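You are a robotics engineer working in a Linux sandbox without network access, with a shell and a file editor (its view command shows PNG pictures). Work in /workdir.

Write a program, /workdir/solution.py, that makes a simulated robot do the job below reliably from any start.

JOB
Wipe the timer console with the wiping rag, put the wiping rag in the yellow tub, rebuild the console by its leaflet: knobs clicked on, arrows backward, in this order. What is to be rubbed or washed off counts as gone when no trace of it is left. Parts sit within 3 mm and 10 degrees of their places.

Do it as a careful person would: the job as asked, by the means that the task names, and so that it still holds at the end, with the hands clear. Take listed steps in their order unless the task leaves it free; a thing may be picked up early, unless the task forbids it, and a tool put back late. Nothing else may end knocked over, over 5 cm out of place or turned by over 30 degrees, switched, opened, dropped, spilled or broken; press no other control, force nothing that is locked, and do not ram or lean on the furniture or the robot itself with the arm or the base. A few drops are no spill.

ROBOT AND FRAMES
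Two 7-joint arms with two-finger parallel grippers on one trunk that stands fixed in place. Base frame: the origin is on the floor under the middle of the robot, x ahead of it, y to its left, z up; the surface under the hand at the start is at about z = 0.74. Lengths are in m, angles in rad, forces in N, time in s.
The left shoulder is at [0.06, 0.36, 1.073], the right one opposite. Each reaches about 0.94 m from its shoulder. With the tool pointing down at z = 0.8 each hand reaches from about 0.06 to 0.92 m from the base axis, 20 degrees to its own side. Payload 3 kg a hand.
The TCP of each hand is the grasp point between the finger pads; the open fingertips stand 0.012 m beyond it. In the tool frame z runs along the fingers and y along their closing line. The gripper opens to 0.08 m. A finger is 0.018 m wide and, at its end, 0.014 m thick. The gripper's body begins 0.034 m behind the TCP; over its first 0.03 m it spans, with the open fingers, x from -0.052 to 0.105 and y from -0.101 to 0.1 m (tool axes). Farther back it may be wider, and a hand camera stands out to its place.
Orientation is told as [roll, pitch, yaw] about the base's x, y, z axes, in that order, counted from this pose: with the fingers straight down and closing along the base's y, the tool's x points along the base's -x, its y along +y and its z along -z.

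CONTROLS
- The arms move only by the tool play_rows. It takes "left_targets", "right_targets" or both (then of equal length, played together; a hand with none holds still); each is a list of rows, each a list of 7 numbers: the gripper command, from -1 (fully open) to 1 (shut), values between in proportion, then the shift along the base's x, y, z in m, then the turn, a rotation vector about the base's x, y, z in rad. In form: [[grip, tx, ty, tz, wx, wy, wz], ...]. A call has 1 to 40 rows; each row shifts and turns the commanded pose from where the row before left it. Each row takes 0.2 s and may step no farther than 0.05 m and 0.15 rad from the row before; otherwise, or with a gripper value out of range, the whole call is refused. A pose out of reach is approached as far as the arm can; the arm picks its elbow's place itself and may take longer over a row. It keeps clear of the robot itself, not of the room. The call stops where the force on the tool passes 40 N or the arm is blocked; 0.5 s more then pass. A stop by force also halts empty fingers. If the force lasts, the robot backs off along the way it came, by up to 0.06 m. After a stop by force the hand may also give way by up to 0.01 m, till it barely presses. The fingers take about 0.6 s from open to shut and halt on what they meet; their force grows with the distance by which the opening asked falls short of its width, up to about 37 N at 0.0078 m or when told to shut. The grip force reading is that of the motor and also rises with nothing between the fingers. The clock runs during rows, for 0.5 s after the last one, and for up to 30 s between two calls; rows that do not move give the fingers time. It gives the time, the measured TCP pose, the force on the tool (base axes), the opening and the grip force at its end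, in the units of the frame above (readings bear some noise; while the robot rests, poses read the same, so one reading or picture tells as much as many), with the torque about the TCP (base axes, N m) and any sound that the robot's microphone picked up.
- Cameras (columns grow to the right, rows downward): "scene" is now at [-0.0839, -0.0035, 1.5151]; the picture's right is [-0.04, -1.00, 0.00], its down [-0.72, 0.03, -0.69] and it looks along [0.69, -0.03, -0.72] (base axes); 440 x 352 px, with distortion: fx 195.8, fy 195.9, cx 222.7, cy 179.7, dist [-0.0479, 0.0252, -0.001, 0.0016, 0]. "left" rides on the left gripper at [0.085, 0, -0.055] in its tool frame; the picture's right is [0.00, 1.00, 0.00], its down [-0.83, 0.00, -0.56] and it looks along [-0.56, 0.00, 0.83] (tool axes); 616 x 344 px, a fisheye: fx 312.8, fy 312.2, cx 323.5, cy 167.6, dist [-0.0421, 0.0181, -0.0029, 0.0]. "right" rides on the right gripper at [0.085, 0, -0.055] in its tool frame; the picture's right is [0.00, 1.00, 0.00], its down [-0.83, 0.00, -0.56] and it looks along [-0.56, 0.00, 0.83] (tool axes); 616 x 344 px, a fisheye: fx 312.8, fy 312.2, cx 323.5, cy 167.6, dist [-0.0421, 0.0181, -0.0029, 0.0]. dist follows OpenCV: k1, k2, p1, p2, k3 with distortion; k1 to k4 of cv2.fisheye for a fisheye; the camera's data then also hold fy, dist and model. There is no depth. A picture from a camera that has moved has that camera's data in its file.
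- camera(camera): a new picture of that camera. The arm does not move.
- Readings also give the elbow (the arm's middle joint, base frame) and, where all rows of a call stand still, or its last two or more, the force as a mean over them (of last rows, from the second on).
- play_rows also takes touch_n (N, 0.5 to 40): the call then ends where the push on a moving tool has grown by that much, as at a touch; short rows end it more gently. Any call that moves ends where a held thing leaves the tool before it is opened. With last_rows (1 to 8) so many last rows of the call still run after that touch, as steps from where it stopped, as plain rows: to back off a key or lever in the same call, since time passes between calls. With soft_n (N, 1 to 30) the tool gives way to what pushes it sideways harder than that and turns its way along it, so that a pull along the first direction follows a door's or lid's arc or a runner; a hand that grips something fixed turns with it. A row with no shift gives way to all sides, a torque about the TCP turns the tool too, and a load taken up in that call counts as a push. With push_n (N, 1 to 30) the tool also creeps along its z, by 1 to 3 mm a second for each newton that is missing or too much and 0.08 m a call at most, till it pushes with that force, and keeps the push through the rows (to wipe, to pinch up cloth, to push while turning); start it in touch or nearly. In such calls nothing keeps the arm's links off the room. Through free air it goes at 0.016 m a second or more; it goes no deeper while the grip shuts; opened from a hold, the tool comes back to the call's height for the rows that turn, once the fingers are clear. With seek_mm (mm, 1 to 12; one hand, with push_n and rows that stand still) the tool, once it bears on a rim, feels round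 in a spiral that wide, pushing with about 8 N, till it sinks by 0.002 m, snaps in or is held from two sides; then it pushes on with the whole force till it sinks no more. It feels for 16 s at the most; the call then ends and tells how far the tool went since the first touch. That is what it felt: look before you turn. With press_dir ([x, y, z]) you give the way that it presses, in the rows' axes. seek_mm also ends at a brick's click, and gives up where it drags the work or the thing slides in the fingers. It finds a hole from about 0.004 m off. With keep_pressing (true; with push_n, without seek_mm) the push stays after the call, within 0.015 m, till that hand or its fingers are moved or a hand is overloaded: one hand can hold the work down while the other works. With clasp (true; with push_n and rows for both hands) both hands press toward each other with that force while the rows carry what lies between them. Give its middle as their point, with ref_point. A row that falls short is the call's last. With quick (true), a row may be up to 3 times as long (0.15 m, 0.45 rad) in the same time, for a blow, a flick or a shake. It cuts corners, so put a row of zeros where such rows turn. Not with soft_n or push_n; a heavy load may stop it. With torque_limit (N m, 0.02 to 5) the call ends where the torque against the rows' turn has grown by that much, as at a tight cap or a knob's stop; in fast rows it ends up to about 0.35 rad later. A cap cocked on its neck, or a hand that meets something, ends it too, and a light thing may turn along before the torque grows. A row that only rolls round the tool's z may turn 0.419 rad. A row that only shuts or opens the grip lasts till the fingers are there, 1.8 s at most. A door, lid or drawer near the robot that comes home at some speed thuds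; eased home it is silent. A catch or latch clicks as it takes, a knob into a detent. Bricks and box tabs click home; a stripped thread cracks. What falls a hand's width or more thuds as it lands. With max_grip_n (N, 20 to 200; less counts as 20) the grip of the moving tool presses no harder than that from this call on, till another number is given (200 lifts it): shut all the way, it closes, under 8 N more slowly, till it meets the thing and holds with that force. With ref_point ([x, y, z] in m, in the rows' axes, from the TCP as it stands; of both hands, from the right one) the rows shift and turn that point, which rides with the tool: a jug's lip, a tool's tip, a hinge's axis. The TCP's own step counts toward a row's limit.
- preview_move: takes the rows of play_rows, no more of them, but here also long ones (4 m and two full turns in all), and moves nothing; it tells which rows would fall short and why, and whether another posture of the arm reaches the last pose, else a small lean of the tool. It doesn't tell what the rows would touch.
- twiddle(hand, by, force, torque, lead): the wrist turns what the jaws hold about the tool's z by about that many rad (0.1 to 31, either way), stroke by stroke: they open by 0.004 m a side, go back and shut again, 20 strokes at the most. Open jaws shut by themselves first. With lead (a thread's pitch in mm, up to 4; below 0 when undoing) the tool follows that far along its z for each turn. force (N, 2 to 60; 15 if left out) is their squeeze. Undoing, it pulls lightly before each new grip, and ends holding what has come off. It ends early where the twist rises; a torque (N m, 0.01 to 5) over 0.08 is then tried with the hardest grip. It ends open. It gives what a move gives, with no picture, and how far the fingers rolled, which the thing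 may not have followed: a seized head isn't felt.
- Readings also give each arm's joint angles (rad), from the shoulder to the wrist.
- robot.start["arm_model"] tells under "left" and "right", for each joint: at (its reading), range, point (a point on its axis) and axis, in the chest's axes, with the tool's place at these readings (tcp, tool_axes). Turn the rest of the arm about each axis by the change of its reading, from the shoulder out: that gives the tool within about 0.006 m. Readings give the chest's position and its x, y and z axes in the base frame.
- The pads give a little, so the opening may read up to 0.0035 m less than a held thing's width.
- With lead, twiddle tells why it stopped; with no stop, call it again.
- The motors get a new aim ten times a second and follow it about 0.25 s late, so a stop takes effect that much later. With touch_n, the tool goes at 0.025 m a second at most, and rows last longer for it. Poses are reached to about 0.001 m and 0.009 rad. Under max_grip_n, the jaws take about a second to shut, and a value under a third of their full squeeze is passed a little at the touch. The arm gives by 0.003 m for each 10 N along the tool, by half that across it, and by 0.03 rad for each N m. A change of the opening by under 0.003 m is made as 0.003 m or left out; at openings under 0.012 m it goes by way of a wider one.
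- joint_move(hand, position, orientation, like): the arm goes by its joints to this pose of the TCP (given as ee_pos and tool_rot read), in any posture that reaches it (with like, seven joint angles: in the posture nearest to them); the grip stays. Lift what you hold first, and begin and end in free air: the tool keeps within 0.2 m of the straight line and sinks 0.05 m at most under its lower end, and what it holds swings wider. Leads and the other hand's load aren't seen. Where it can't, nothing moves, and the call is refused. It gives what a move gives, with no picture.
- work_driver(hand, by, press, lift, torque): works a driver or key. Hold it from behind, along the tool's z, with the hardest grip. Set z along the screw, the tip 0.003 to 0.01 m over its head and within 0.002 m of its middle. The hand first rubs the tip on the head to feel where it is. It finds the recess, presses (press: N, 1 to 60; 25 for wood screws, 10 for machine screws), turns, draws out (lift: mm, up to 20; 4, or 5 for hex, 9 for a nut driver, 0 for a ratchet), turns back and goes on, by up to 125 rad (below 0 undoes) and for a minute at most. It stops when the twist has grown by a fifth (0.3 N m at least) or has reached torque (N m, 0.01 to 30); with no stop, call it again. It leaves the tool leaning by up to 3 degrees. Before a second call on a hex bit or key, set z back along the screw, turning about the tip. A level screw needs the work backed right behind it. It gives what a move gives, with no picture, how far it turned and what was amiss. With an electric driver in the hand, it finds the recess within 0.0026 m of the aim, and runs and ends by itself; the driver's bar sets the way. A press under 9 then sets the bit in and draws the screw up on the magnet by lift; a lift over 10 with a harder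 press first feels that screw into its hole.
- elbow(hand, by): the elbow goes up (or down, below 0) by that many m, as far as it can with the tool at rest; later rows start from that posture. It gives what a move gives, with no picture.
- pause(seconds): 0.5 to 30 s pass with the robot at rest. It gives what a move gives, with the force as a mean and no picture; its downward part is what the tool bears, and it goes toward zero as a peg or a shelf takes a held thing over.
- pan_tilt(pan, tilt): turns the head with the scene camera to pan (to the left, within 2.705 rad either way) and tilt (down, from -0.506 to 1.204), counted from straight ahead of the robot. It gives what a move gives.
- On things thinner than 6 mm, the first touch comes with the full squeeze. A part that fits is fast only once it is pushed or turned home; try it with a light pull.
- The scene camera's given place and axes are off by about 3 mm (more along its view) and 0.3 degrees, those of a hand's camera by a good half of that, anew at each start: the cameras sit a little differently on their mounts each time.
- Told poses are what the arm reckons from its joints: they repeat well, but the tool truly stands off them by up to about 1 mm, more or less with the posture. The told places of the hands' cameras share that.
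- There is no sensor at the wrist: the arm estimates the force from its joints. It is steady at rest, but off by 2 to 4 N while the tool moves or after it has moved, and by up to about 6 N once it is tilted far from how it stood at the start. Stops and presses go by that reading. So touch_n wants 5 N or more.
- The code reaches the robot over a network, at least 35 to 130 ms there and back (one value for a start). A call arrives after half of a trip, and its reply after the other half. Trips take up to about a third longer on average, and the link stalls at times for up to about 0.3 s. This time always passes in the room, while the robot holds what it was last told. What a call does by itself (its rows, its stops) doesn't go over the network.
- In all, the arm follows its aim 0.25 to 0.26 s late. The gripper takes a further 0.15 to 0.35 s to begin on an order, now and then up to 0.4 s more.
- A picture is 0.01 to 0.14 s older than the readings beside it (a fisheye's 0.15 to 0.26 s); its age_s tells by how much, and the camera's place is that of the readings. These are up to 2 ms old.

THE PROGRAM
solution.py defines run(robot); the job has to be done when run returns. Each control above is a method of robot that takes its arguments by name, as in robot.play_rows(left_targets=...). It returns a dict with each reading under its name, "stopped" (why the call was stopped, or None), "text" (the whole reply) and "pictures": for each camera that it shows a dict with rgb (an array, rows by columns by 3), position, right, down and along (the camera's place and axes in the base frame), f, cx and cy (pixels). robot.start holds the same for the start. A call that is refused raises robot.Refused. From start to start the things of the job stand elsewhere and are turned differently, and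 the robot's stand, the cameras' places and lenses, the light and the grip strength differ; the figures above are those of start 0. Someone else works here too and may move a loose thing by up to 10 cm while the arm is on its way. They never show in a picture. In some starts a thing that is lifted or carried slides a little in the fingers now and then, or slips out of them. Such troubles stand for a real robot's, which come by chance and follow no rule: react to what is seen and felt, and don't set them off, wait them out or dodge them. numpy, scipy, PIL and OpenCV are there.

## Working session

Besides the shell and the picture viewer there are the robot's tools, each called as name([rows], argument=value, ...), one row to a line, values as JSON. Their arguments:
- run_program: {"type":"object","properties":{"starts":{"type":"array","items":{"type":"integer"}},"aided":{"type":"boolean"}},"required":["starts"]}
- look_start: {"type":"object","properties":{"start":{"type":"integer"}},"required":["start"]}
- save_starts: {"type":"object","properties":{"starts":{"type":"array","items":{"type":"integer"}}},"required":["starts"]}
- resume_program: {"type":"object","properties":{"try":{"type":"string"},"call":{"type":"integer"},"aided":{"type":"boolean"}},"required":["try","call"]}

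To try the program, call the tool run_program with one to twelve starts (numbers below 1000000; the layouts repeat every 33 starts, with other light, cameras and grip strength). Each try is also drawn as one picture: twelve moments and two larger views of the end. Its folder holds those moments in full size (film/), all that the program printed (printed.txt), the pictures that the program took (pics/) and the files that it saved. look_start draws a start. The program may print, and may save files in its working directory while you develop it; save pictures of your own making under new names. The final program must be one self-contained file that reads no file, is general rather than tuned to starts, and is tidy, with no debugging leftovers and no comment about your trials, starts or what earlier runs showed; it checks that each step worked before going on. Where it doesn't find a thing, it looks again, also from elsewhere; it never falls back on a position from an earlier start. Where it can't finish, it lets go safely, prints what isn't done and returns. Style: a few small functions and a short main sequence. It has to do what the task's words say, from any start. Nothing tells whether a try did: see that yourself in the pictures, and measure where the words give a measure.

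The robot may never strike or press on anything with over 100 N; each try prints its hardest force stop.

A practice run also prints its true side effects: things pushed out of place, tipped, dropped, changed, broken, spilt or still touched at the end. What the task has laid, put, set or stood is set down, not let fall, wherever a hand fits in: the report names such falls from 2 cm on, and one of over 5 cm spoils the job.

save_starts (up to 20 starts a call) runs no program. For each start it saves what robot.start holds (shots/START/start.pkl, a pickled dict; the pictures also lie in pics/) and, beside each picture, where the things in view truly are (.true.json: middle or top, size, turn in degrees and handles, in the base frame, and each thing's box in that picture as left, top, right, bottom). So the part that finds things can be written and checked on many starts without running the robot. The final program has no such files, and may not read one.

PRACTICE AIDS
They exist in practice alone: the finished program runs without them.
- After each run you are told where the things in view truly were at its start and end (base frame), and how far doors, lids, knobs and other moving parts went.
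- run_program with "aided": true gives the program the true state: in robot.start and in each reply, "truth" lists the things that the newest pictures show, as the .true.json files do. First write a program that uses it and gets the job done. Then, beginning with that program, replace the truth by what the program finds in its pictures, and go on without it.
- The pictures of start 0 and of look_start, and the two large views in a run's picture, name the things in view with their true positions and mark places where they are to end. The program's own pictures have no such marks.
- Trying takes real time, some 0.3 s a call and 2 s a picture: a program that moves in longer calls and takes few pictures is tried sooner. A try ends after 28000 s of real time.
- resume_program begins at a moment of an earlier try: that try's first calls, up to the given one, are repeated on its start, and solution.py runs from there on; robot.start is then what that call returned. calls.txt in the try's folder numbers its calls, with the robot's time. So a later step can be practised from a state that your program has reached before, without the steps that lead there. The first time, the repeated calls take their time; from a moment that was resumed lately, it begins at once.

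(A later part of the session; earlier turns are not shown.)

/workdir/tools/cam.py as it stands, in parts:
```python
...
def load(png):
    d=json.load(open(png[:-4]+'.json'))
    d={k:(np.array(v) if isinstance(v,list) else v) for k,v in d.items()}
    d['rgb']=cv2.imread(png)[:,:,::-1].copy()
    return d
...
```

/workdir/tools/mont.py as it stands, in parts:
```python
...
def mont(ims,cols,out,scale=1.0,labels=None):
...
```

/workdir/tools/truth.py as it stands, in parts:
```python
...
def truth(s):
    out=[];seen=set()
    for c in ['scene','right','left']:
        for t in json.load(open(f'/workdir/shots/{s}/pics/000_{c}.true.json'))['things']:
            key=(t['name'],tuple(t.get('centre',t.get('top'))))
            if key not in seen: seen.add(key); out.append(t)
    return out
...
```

View /workdir/v/a.png

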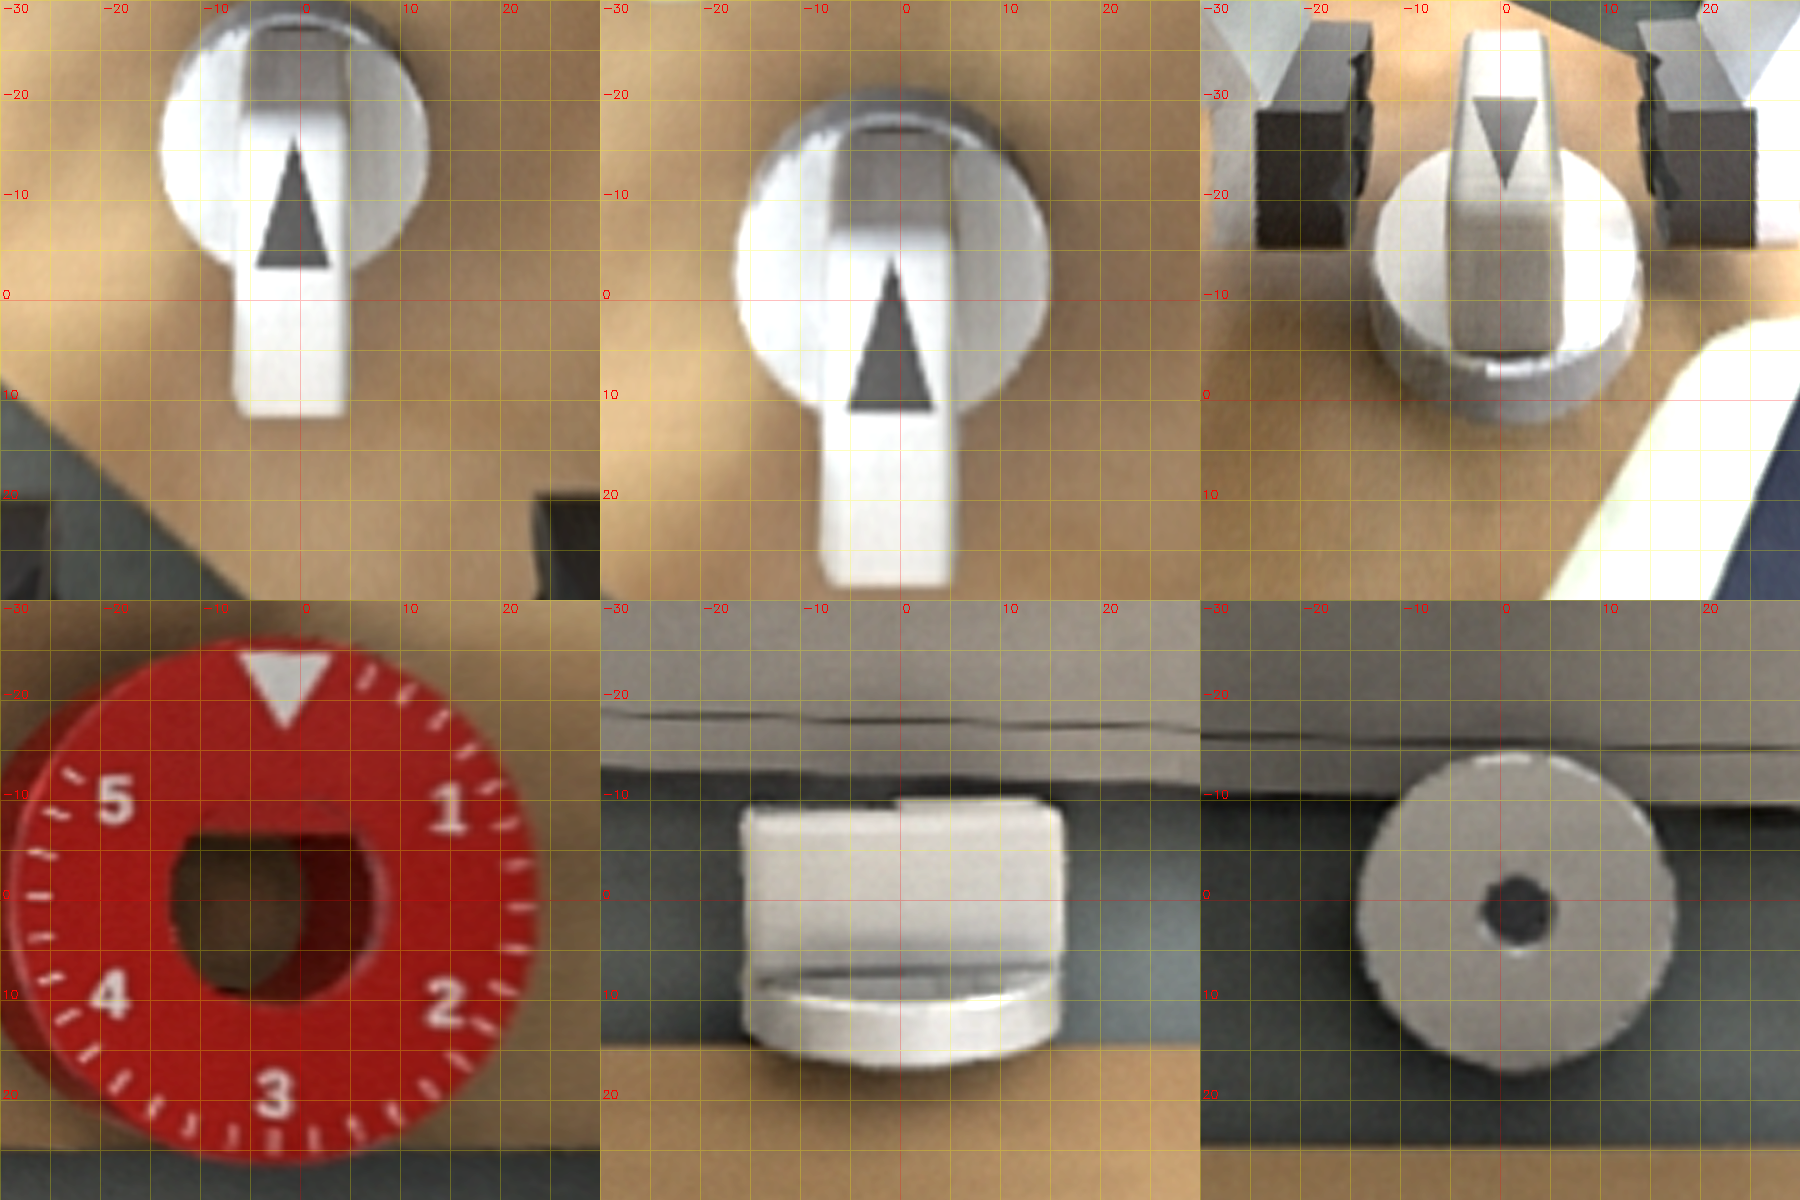

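```bash
cd /workdir; ls; ls runs tools dev; cat tools/cam.py tools/truth.py tools/plane.py tools/mont.py tools/pics.py; cat dev/base.py
```

```text
dev
pics
runs
shots
solution.py
start0
tools
v
dev:
base.py
e2.py
e3.py
e4.py
e5.py

runs:
002_start1
004_start0
005_start0
006_start0
007_start0
008_start0
009_start0
010_start0

tools:
cam.py
mont.py
pics.py
plane.py
truth.py
import numpy as np, cv2, json, pickle, glob
def load(png):
    d=json.load(open(png[:-4]+'.json'))
    d={k:(np.array(v) if isinstance(v,list) else v) for k,v in d.items()}
    d['rgb']=cv2.imread(png)[:,:,::-1].copy()
    return d
class Cam:
    def __init__(s,d):
        s.rgb=d['rgb']; s.p=np.array(d['position'],float)
        R=np.stack([d['right'],d['down'],d['along']],1); u,_,v=np.linalg.svd(R); s.R=u@v
        s.f=np.array([d['f'],d['fy']]); s.c=np.array([d['cx'],d['cy']]); s.k=np.array(d['dist'],float); s.fish=d['model']=='fisheye'
    def project(s,P):
        q=(np.asarray(P,float)-s.p)@s.R
        if s.fish:
            r=np.hypot(q[...,0],q[...,1])+1e-12; th=np.arctan2(r,q[...,2]); t2=th*th
            td=th*(1+t2*(s.k[0]+t2*(s.k[1]+t2*(s.k[2]+t2*s.k[3]))))
            return q[...,:2]*(td/r)[...,None]*s.f+s.c
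        x=q[...,0]/q[...,2];y=q[...,1]/q[...,2];r2=x*x+y*y;k1,k2,p1,p2,k3=s.k
        g=1+r2*(k1+r2*(k2+r2*k3))
        return np.stack([x*g+2*p1*x*y+p2*(r2+2*x*x),y*g+p1*(r2+2*y*y)+2*p2*x*y],-1)*s.f+s.c
    def ray(s,uv):
        uv=np.asarray(uv,float); m=(uv-s.c)/s.f
        if s.fish:
            td=np.linalg.norm(m,axis=-1)+1e-12; th=td.copy()
            for _ in range(10):
                t2=th*th; th=td/(1+t2*(s.k[0]+t2*(s.k[1]+t2*(s.k[2]+t2*s.k[3]))))
            q=np.concatenate([m*(np.sin(th)/td)[...,None],np.cos(th)[...,None]],-1)
        else:
            n=cv2.undistortPoints(m.reshape(-1,1,2),np.eye(3),s.k).reshape(m.shape)
            q=np.concatenate([n,np.ones(n.shape[:-1]+(1,))],-1); q/=np.linalg.norm(q,axis=-1,keepdims=True)
        return q@s.R.T
    def hit(s,uv,z):
        d=s.ray(uv); return s.p+d*((z-s.p[2])/d[...,2])[...,None]
    def ortho(s,x0,x1,y0,y1,z,res):
        X,Y=np.meshgrid(np.arange(x1,x0,-res),np.arange(y1,y0,-res),indexing='ij')
        uv=s.project(np.stack([X,Y,np.full_like(X,z)],-1)).astype(np.float32)
        return cv2.remap(s.rgb,uv[...,0],uv[...,1],cv2.INTER_CUBIC)
import json,glob,sys
def truth(s):
    out=[];seen=set()
    for c in ['scene','right','left']:
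        for t in json.load(open(f'/workdir/shots/{s}/pics/000_{c}.true.json'))['things']:
            key=(t['name'],tuple(t.get('centre',t.get('top'))))
            if key not in seen: seen.add(key); out.append(t)
    return out
if __name__=='__main__':
    for s in range(33):
        print('---',s)
        for t in truth(s):
            if t['name']=='rag tub': continue
            print('  ',t['name'],t.get('centre'),t.get('size',''),t.get('yaw',''),t.get('tilt',''),t.get('top_z',''),t.get('lies_open',''))
import numpy as np, cv2
def plane(C,o,a,b,ra,rb,res,step=0.01,gain=1.0):
    A,B=np.meshgrid(np.arange(ra[0],ra[1],res),np.arange(rb[0],rb[1],res))
    uv=C.project(np.array(o)+A[...,None]*np.array(a)+B[...,None]*np.array(b)).astype(np.float32)
    im=cv2.remap(C.rgb,uv[...,0],uv[...,1],cv2.INTER_CUBIC)[:,:,::-1].copy()
    im=np.clip(im*gain,0,255).astype(np.uint8)
    ov=im.copy()
    for v in np.arange(np.ceil(ra[0]/step),ra[1]/step):
        x=int(round((v*step-ra[0])/res)); cv2.line(ov,(x,0),(x,im.shape[0]),(0,255,255) if v else (0,0,255),1)
        if v%2==0:
            for I in (im,ov): cv2.putText(I,f'{v*step*1000:.0f}',(x+2,12),0,0.4,(0,0,255))
    for v in np.arange(np.ceil(rb[0]/step),rb[1]/step):
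        y=int(round((v*step-rb[0])/res)); cv2.line(ov,(0,y),(im.shape[1],y),(0,255,255) if v else (0,0,255),1)
        if v%2==0:
            for I in (im,ov): cv2.putText(I,f'{v*step*1000:.0f}',(2,y-2),0,0.4,(0,0,255))
    return cv2.addWeighted(im,0.75,ov,0.25,0)
import sys,cv2,numpy as np
def mont(ims,cols,out,scale=1.0,labels=None):
    ims=[cv2.imread(i) if isinstance(i,str) else i for i in ims]
    ims=[cv2.resize(i,None,fx=scale,fy=scale,interpolation=cv2.INTER_CUBIC if scale>1 else cv2.INTER_AREA) for i in ims]
    ims=[i if i.ndim==3 else cv2.cvtColor(i,cv2.COLOR_GRAY2BGR) for i in ims]
    h=max(i.shape[0] for i in ims);w=max(i.shape[1] for i in ims)
    rows=(len(ims)+cols-1)//cols
    M=np.zeros((rows*h,cols*w,3),np.uint8)
    for k,i in enumerate(ims):
        r,c=divmod(k,cols);M[r*h:r*h+i.shape[0],c*w:c*w+i.shape[1]]=i
        if labels: cv2.putText(M,str(labels[k]),(c*w+3,r*h+14),0,0.5,(0,255,255),1)
    cv2.imwrite(out,M)
if __name__=='__main__':
    mont(sys.argv[4:],int(sys.argv[2]),sys.argv[1],float(sys.argv[3]),[a.split('/')[-1] for a in sys.argv[4:]])
import sys,glob,os; sys.path.insert(0,'/workdir/tools')
from mont import *
run=sys.argv[1]
if run=='last': run=sorted(glob.glob('/workdir/runs/*'))[-1]
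elif not os.path.isdir(run): run=glob.glob(f'/workdir/runs/{int(run):03d}_*')[0]
fs=[f for f in sorted(glob.glob(run+'/pics/*.png')) if not os.path.basename(f).startswith('000')]
a=int(sys.argv[2]) if len(sys.argv)>2 else 0; b=int(sys.argv[3]) if len(sys.argv)>3 else 99999
fs=[f for f in fs if a<=int(os.path.basename(f).split('_')[0])<=b]
cols=int(sys.argv[4]) if len(sys.argv)>4 else 3
fs=fs[:cols*cols*2]
mont([cv2.imread(f)[::-1,::-1] if 'scene' not in f else cv2.imread(f) for f in fs],cols,sys.argv[5] if len(sys.argv)>5 else '/workdir/v/p.png',3/cols,[os.path.basename(f) for f in fs])
print(run,len(fs))
import numpy as np, cv2, pickle
from scipy.spatial.transform import Rotation as Rot
R0=np.diag([-1.,1,-1])
def rot(r,p,y): return Rot.from_euler('xyz',[r,p,y]).as_matrix()@R0
def rz(a): return Rot.from_euler('z',a).as_matrix()
def ry(a): return Rot.from_euler('y',a).as_matrix()
def rx(a): return Rot.from_euler('x',a).as_matrix()
class Bot:
    def __init__(s,robot): s.r=robot; s.last=robot.start; s.grip={'left':-1,'right':-1}; s.n=0
    def pose(s,h): return np.array(s.last[h+'_ee_pos']), rot(*s.last[h+'_tool_rot'])
    def show(s,h,tag=''):
        L=s.last
        extra=[l for l in L['text'].split('\n') if not l.startswith(('left','right','chest','head','t:'))]
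        print(tag,'t',L['t'],L[h+'_ee_pos'],L[h+'_tool_rot'],'F',L[h+'_force'],'w',L[h+'_grip_width'],L[h+'_finger_force'],'stop',L['stopped'],extra)
    def rows(s,h,rows,**k):
        s.last=s.r.play_rows(**{h+'_targets':[list(map(float,r)) for r in rows]},**k); s.show(h)
    def move(s,h,p,R=None,step=0.04,still=1,**k):
        p0,Ra=s.pose(h)
        if R is None: R=Ra
        d=np.array(p)-p0; w=Rot.from_matrix(R@Ra.T).as_rotvec()
        n=int(max(1,np.ceil(np.linalg.norm(d)/step),np.ceil(np.linalg.norm(w)/0.14)))
        s.rows(h,[[s.grip[h],*(d/n),*(w/n)]]*n+[[s.grip[h],0,0,0,0,0,0]]*still,**k)
    def jaw(s,h,w,**k):
        s.grip[h]=1-2*w/0.08
        s.rows(h,[[s.grip[h],0,0,0,0,0,0]]*4,**k)
    def look(s,c):
        r=s.r.camera(camera=c); s.n+=1
        pickle.dump(r,open(f'look{s.n}.pkl','wb'))
        for t in r.get('truth',[]):
            if 'dial' in t['name'] or 'knob' in t['name'] or 'rag' in t['name'] or t['name']=='timer console':
                print('      ',t['name'],t.get('centre'),t.get('yaw'),t.get('tilt'))
        return r
```

```bash
cd /workdir; cat shots/0/pics/000_scene.true.json | head -c 5000; echo; cat shots/0/pics/000_scene.json; cat shots/0/pics/000_right.json
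```

```text
{"time_s": 0.0, "things": [{"name": "wiping rag", "centre": [0.62, 0.322, 0.756], "corners": [[0.6, 0.254, 0.744], [0.648, 0.244, 0.748], [0.693, 0.375, 0.755], [0.546, 0.403, 0.761]], "top_z": 0.806, "own_corners": [[0.69, 0.297, 0.742], [0.693, 0.375, 0.755], [0.551, 0.344, 0.741], [0.644, 0.331, 0.76]], "lies_open": 0.23, "box": [136, 175, 170, 198]}, {"name": "timer console", "centre": [0.59, -0.3, 0.785], "size": [0.46, 0.12, 0.066], "yaw": -90.0, "tilt": 0, "foot_top_z": [0.752, 0.818], "box": [229, 171, 322, 196]}, {"name": "rag tub", "top": [0.599, 0.133, 0.744], "size": [0.164, 0.174], "yaw": -97.0}, {"name": "blue dial", "centre": [0.639, -0.019, 0.756], "size": [0.054, 0.054, 0.009], "yaw": 10.0, "tilt": 0, "foot_top_z": [0.752, 0.761], "box": [214, 176, 224, 185]}, {"name": "green dial", "centre": [0.701, -0.161, 0.756], "size": [0.054, 0.054, 0.009], "yaw": 26.0, "tilt": 0, "foot_top_z": [0.752, 0.761], "box": [239, 168, 249, 174]}, {"name": "red dial", "centre": [0.747, -0.299, 0.756], "size": [0.054, 0.054, 0.009], "yaw": 89.0, "tilt": 0, "foot_top_z": [0.752, 0.761], "box": [262, 161, 271, 169]}, {"name": "timer knob", "centre": [0.808, -0.209, 0.751], "size": [0.032, 0.032, 0.022], "yaw": -178.0, "tilt": 122, "foot_top_z": [0.732, 0.77], "box": [247, 157, 253, 162]}, {"name": "timer knob", "centre": [0.786, -0.428, 0.758], "size": [0.032, 0.032, 0.022], "yaw": 9.0, "tilt": 33, "foot_top_z": [0.739, 0.777], "box": [284, 158, 290, 162]}, {"name": "timer knob", "centre": [0.686, -0.55, 0.763], "size": [0.032, 0.032, 0.022], "yaw": 41.0, "tilt": 0, "foot_top_z": [0.752, 0.774], "box": [309, 167, 316, 173]}, {"name": "yellow tub", "centre": [0.599, 0.133, 0.767], "size": [0.17, 0.18, 0.055], "yaw": -97.0, "tilt": 0, "foot_top_z": [0.74, 0.795], "box":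 [169, 169, 208, 203]}, {"name": "console parts board", "centre": [0.645, -0.3, 0.753], "size": [0.6, 0.26, 0.026], "yaw": -90.0, "tilt": 0, "foot_top_z": [0.74, 0.766], "box": [215, 161, 334, 201]}, {"name": "yellow t-shirt", "centre": [0.826, 0.156, 0.775], "corners": [[0.74, 0.098, 0.744], [0.873, 0.055, 0.75], [0.919, 0.196, 0.75], [0.744, 0.234, 0.748]], "top_z": 0.852, "own_corners": [[0.922, 0.17, 0.742], [0.835, 0.19, 0.742], [0.75, 0.223, 0.741], [0.865, 0.069, 0.741]], "lies_open": 0.22, "neck": [0.74, 0.106, 0.749], "box": [174, 144, 206, 170]}, {"name": "console leaflet", "centre": [0.926, -0.295, 0.873], "size": [0.42, 0.193, 0.265], "yaw": -92.0, "tilt": 0, "foot_top_z": [0.74, 1.005], "box": [228, 105, 298, 158]}]}
{"position": [-0.0839, -0.0035, 1.5151], "right": [-0.0432, -0.9991, 0.0], "down": [-0.723, 0.0313, -0.6901], "along": [0.6895, -0.0298, -0.7237], "f": 195.8, "cx": 222.7, "cy": 179.7, "fy": 195.9, "dist": [-0.0479, 0.0252, -0.001, 0.0016, 0], "model": "radial", "age_s": 0.041}{"position": [0.44, -0.332, 1.0855], "right": [-0.0007, 1.0, -0.001], "down": [0.8274, 0.0012, 0.5616], "along": [0.5616, -0.0005, -0.8274], "f": 312.8, "cx": 323.5, "cy": 167.6, "fy": 312.2, "dist": [-0.0421, 0.0181, -0.0029, 0.0], "model": "fisheye", "age_s": 0.171}
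```

View /workdir/start0/pics/000_scene.png

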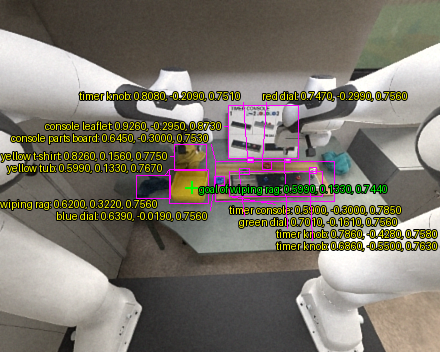

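```bash
cd /workdir; ls runs/004_start0/pics runs/008_start0/pics runs/007_start0/pics | grep png | tr '\n' ' '; python3 tools/pics.py 4 0 999 3
```

```text
000_left.png 000_right.png 000_scene.png 003_right.png 006_right.png 008_right.png 010_right.png 013_right.png 015_right.png 017_right.png 020_right.png 022_right.png 024_right.png 028_right.png 030_right.png 035_right.png 039_left.png 042_left.png 000_left.png 000_right.png 000_scene.png 003_left.png 006_left.png 008_left.png 011_left.png 013_left.png 014_scene.png 018_right.png 020_right.png 022_right.png 023_left.png 026_right.png 027_left.png 029_right.png 030_left.png 034_right.png 037_right.png 000_left.png 000_right.png 000_scene.png 006_right.png 010_right.png 012_right.png 016_right.png 018_right.png 021_right.png 024_right.png 029_right.png 033_right.png 035_right.png 037_right.png 040_right.png 043_right.png 045_right.png 048_right.png 051_right.png 055_right.png /workdir/runs/004_start0 15
```

View /workdir/v/p.png

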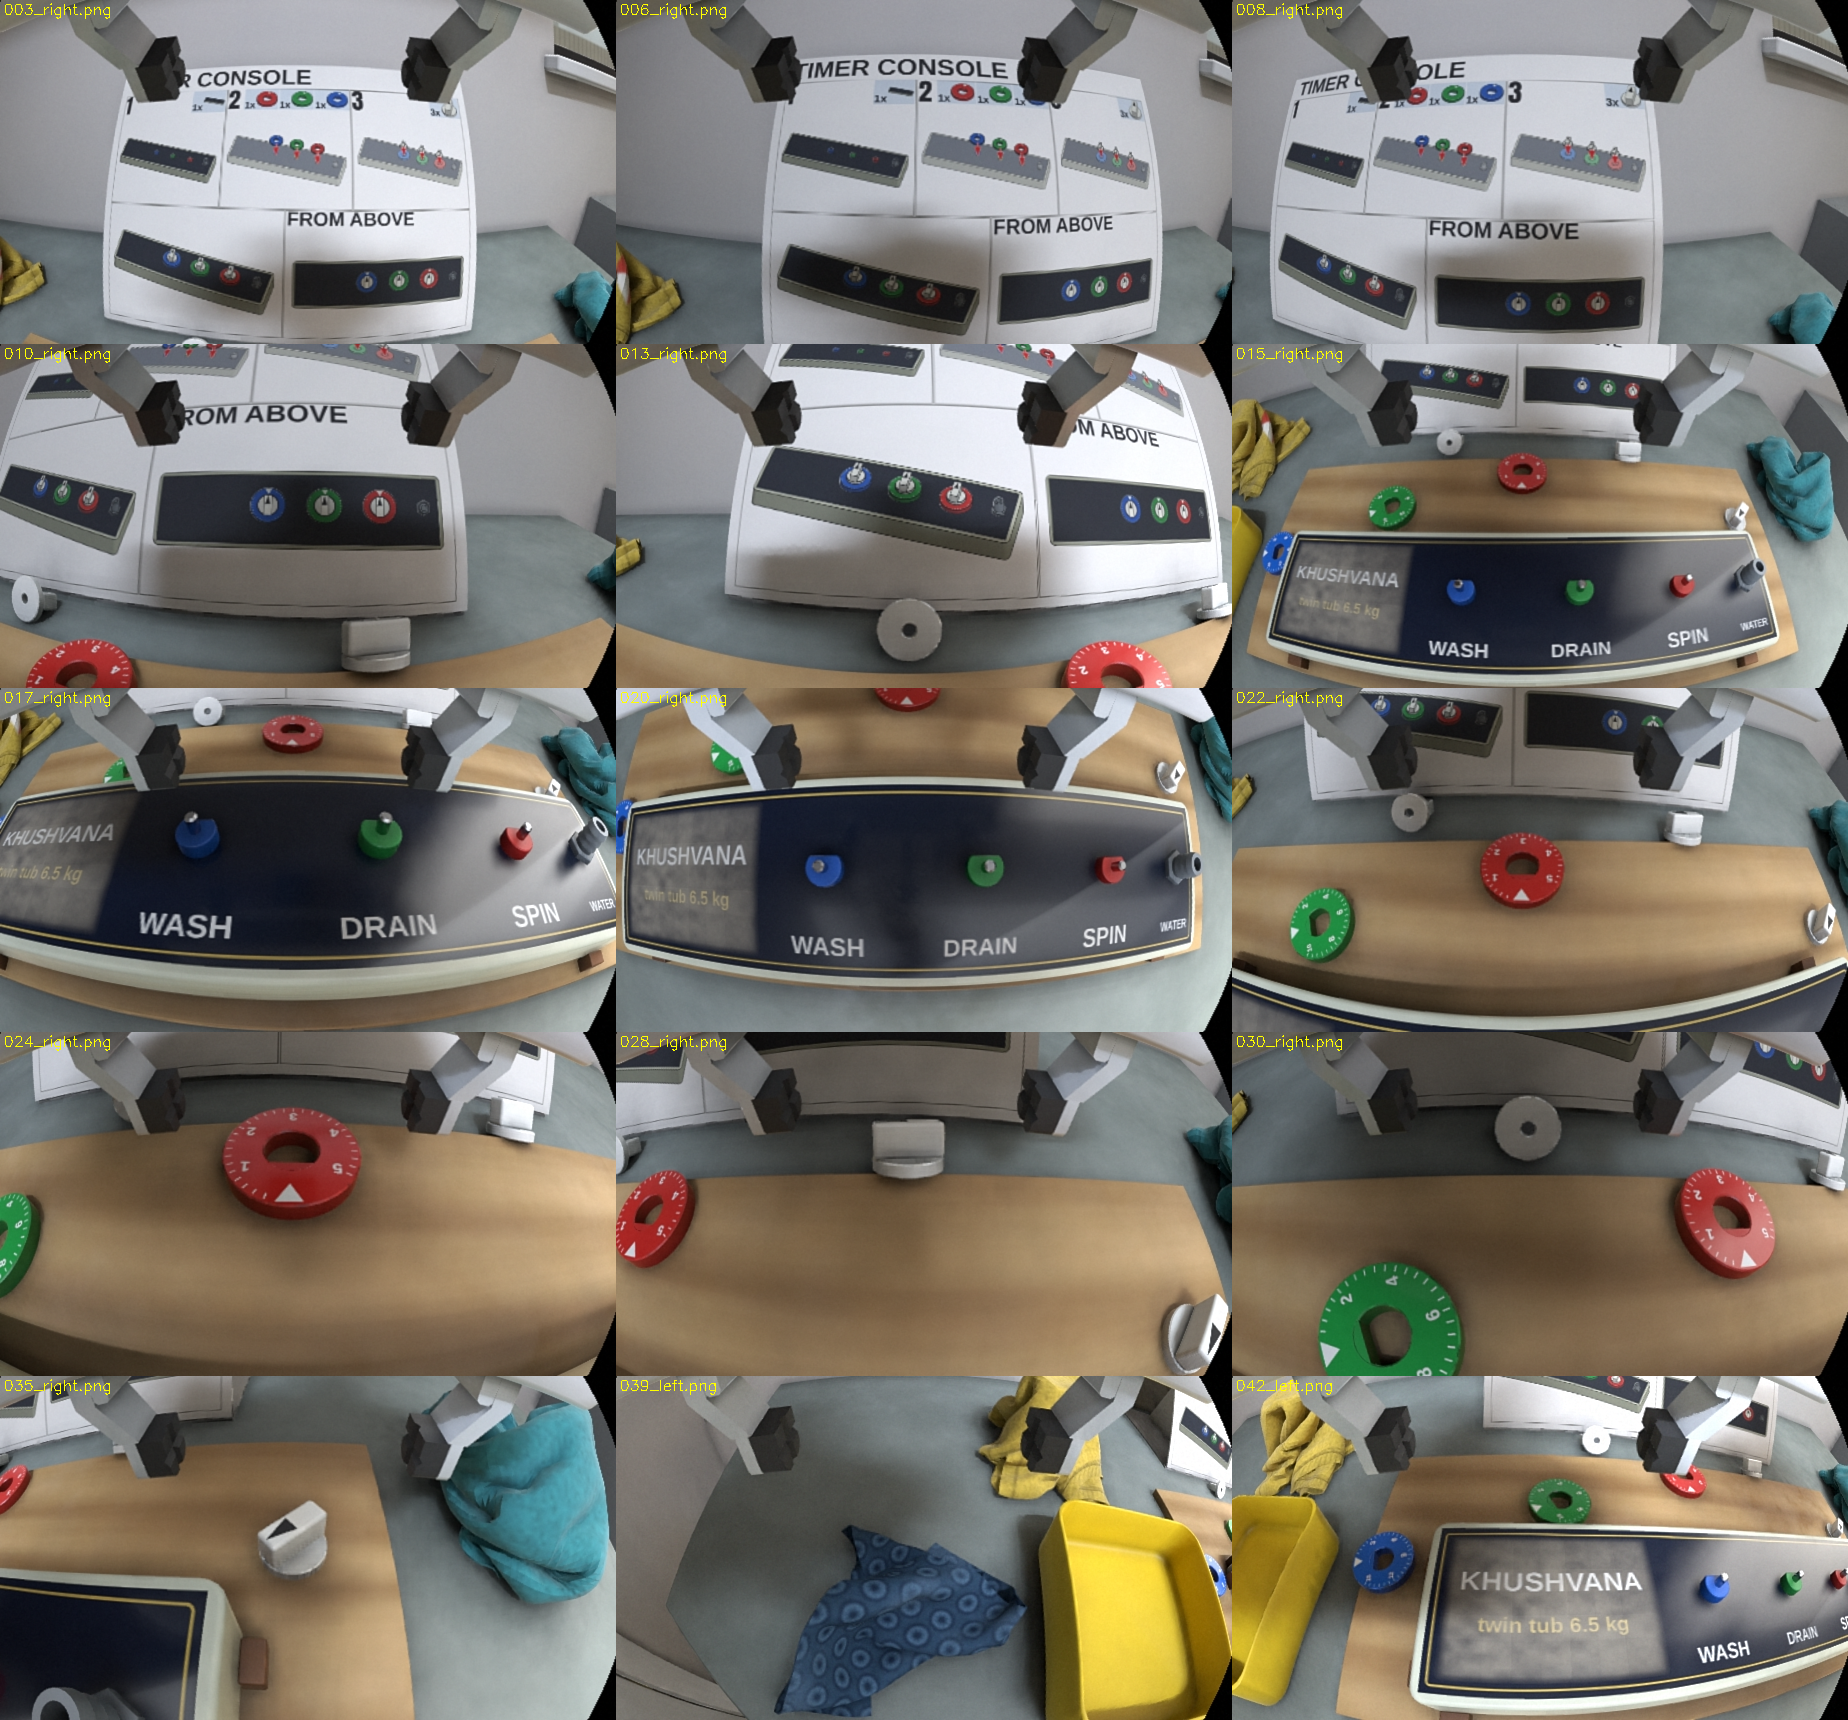

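```bash
cd /workdir; python3 - <<'E'
import sys; sys.path.insert(0,'tools')
from truth import truth
import pickle
for s in range(33):
    T=truth(s); d=pickle.load(open(f'shots/{s}/start.pkl','rb'))
    g=lambda n:[t for t in T if t['name']==n]
    c=g('timer console')[0]
    f=lambda t:'(%.0f,%.0f %s%s)'%(t['centre'][0]*1000,t['centre'][1]*1000,int(t.get('yaw',0)),' T%d'%t['tilt'] if t.get('tilt',0)>2 else '')
    print(s,'C',f(c),'B',*[f(t) for t in g('blue dial')],'G',*[f(t) for t in g('green dial')],'R',*[f(t) for t in g('red dial')],'K',*[f(t) for t in g('timer knob')],'| L',[round(v,2) for v in d['left_ee_pos']],'R',[round(v,2) for v in d['right_ee_pos']])
E
python3 - <<'E'
import sys; sys.path.insert(0,'/workdir/tools')
from mont import *
mont([cv2.imread(f'/workdir/shots/{s}/pics/000_right.png')[::-1,::-1] for s in [1,2,3,5,7,10,13,17,21,25,29,32]],3,'/workdir/v/p.png',1,[1,2,3,5,7,10,13,17,21,25,29,32])
E
```

```text
0 C (590,-300 -90) B (639,-19 10) G (701,-161 26) R (747,-299 89) K (808,-209 -178 T122) (786,-428 9 T33) (686,-550 41) | L [0.53, 0.11, 1.06] R [0.52, -0.33, 1.03]
1 C (590,-200 -90) B (751,-33 -167) G (757,109 71 T21) R (707,-154 -91) K (765,-126 -93) (774,-373 171) (773,-463 -92) | L [0.67, 0.18, 1.11] R [0.64, -0.27, 1.01]
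2 C (640,-250 -90) B (755,-94 28) G (795,43 -123) R (781,-376 -41) K (778,-204 68) (835,-472 61 T38) (773,-490 -15) | L [0.67, 0.21, 1.11] R [0.32, -0.69, 1.04]
3 C (640,-150 -90) B (772,122 145) G (878,162 -164) R (819,-235 -60) K (783,-82 -57) (837,-337 -121 T31) (802,-436 -60) | L [0.55, 0.3, 1.07] R [0.64, -0.26, 1.02]
4 C (590,-300 -90) B (770,-150 165) G (757,-8 -1) R (761,-316 147) K (698,-231 -151) (715,-440 178) (636,-578 -12) | L [0.53, 0.12, 1.08] R [0.4, -0.33, 1.07]
5 C (590,-200 -90) B (723,-50 -55) G (673,76 178) R (763,56 37) K (786,-173 -173 T33) (706,-367 -170) (786,-491 -103 T36) | L [0.49, 0.2, 1.03] R [0.49, -0.26, 1.11]
6 C (590,-200 -90) B (706,-117 -115) G (763,-15 -70) R (723,-219 20) K (786,-130 37 T33) (785,-381 77 T39) (753,-494 87) | L [0.55, 0.15, 1.03] R [0.54, -0.33, 1.05]
7 C (640,-150 -90) B (773,0 -55) G (852,176 -93) R (756,-299 171) K (807,-81 -116) (790,-385 -138) (805,-447 -8) | L [0.56, 0.17, 1.1] R [0.54, -0.23, 1.1]
8 C (590,-200 -90) B (779,-49 98 T25) G (774,89 -75) R (763,-293 48) K (765,-121 90) (787,-406 -55 T33) (657,-491 127) | L [0.54, 0.21, 1.04] R [0.5, -0.25, 1.05]
9 C (640,-150 -90) B (806,11 44) G (807,117 -55) R (693,-431 58) K (808,-70 -55) (749,-306 148) (824,-436 -44) | L [0.54, 0.26, 1.1] R [0.36, -0.65, 1.04]
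10 C (690,-250 -90) B (860,-110 -88) G (873,52 -153 T22) R (825,-283 -66) K (793,-187 83) (842,-425 177) (793,-488 20) | L [0.55, 0.19, 1.02] R [0.56, -0.26, 1.01]
11 C (590,-250 -90) B (761,-109 72) G (715,-17 37) R (723,-325 -70) K (699,-217 -124) (690,-431 10) (747,-522 -103) | L [0.53, 0.14, 1.01] R [0.57, -0.33, 1.01]
12 C (590,-300 -90) B (697,-43 95) G (785,-31 69 T19) R (721,-196 -174) K (756,-277 28) (697,-463 58) (635,-578 42) | L [0.6, 0.12, 1.03] R [0.53, -0.43, 1.06]
13 C (590,-300 -90) B (699,-173 -158) G (765,-40 -127) R (761,-414 -114) K (788,-240 174 T30) (764,-517 -8) (769,-583 65) | L [0.41, 0.06, 1.06] R [0.54, -0.43, 1.03]
14 C (640,-250 -90) B (808,-127 22) G (806,-22 -99) R (745,-375 89) K (759,-210 -20) (759,-442 53) (835,-488 -105 T37) | L [0.67, 0.14, 1.11] R [0.56, -0.31, 1.1]
15 C (590,-300 -90) B (778,-125 18 T26) G (778,-35 123 T25) R (747,-356 70) K (764,-242 17) (748,-504 -95) (743,-571 127) | L [0.53, 0.15, 1.11] R [0.5, -0.33, 1.04]
16 C (640,-250 -90) B (780,-43 174) G (838,53 -124 T18) R (756,-331 174) K (815,-188 -159) (734,-403 75) (786,-472 -64) | L [0.63, 0.17, 1.1] R [0.33, -0.68, 1.02]
17 C (520,-186 114) B (731,-67 2) G (768,93 131 T7) R (755,-208 -21) K (703,-126 175) (747,-293 -8) (786,-446 -28 T34) | L [0.56, 0.1, 1.06] R [0.3, -0.71, 1.04]
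18 C (590,-300 -90) B (769,-149 150) G (732,-17 -99) R (747,-371 171) K (764,-260 68) (693,-446 -24) (758,-519 80) | L [0.41, 0.06, 1.09] R [0.57, -0.4, 1.09]
19 C (590,-100 -90) B (756,41 -3) G (727,166 88) R (747,-132 -73) K (754,-21 175) (714,-264 50) (796,-361 -140) | L [0.57, 0.36, 1.01] R [0.55, -0.21, 1.09]
20 C (590,-200 -90) B (779,-47 -92 T24) G (861,67 -35) R (692,-200 86) K (717,-116 72) (769,-322 -144) (727,-499 -130) | L [0.65, 0.22, 1.05] R [0.6, -0.24, 1.09]
21 C (497,-83 124 T4) B (780,57 11 T24) G (782,203 -144 T19) R (726,-143 -173) K (752,-57 54) (740,-275 -10) (790,-330 -48 T27) | L [0.63, 0.15, 1.09] R [0.61, -0.31, 1.03]
22 C (640,-200 -90) B (773,-50 -55) G (697,71 -90) R (765,-246 108) K (779,-148 -31) (806,-338 -167) (809,-447 -34) | L [0.66, 0.17, 1.04] R [0.35, -0.66, 1.02]
23 C (640,-200 -90) B (830,-42 168 T24) G (813,41 -134) R (787,-206 -59) K (809,-132 115) (751,-345 -159) (694,-477 -150) | L [0.5, 0.19, 1.01] R [0.6, -0.35, 1.02]
24 C (590,-200 -90) B (733,6 -84) G (774,102 -129 T21) R (862,-491 -15) K (753,-130 143) (788,-343 -94 T29) (690,-378 31) | L [0.6, 0.22, 1.02] R [0.46, -0.3, 1.07]
25 C (690,-300 -90) B (823,-150 -55) G (871,-16 16) R (865,-374 119) K (791,-268 122) (822,-481 -150) (804,-567 53) | L [0.65, 0.17, 1.1] R [0.5, -0.36, 1.09]
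26 C (640,-200 -90) B (754,-200 -93) G (832,-65 5 T22) R (743,-287 87) K (821,-184 -55) (805,-350 17) (855,-444 -59) | L [0.62, 0.25, 1.05] R [0.49, -0.26, 1.04]
27 C (690,-200 -90) B (823,-50 -55) G (869,65 21) R (822,-230 171) K (828,-159 156) (798,-349 -43) (832,-497 11) | L [0.57, 0.26, 1.06] R [0.61, -0.33, 1.1]
28 C (590,-150 -90) B (766,-8 -85) G (848,161 45) R (866,-426 -152) K (689,-64 -119) (687,-246 -138) (729,-410 -101) | L [0.63, 0.27, 1.09] R [0.54, -0.3, 1.02]
29 C (640,-200 -90) B (832,-80 -5 T22) G (805,64 110) R (772,-246 -24) K (851,-149 -83 T92) (852,-445 165) (788,-510 -76 T37) | L [0.5, 0.21, 1.0] R [0.59, -0.34, 1.01]
30 C (640,-250 -90) B (752,-120 -176) G (783,22 77) R (798,-336 -143) K (802,-221 81) (817,-417 -87) (705,-534 -48) | L [0.54, 0.14, 1.01] R [0.32, -0.69, 1.04]
31 C (690,-250 -90) B (832,-156 95) G (862,7 -65) R (863,-365 -28) K (893,-224 84) (831,-460 47) (753,-545 140) | L [0.63, 0.15, 1.01] R [0.43, -0.31, 1.06]
32 C (590,-200 -90) B (763,-30 -62) G (717,88 2) R (724,-301 159) K (686,-124 -121) (803,-403 -94 T92) (702,-419 -37) | L [0.54, 0.16, 1.01] R [0.52, -0.28, 1.04]
```

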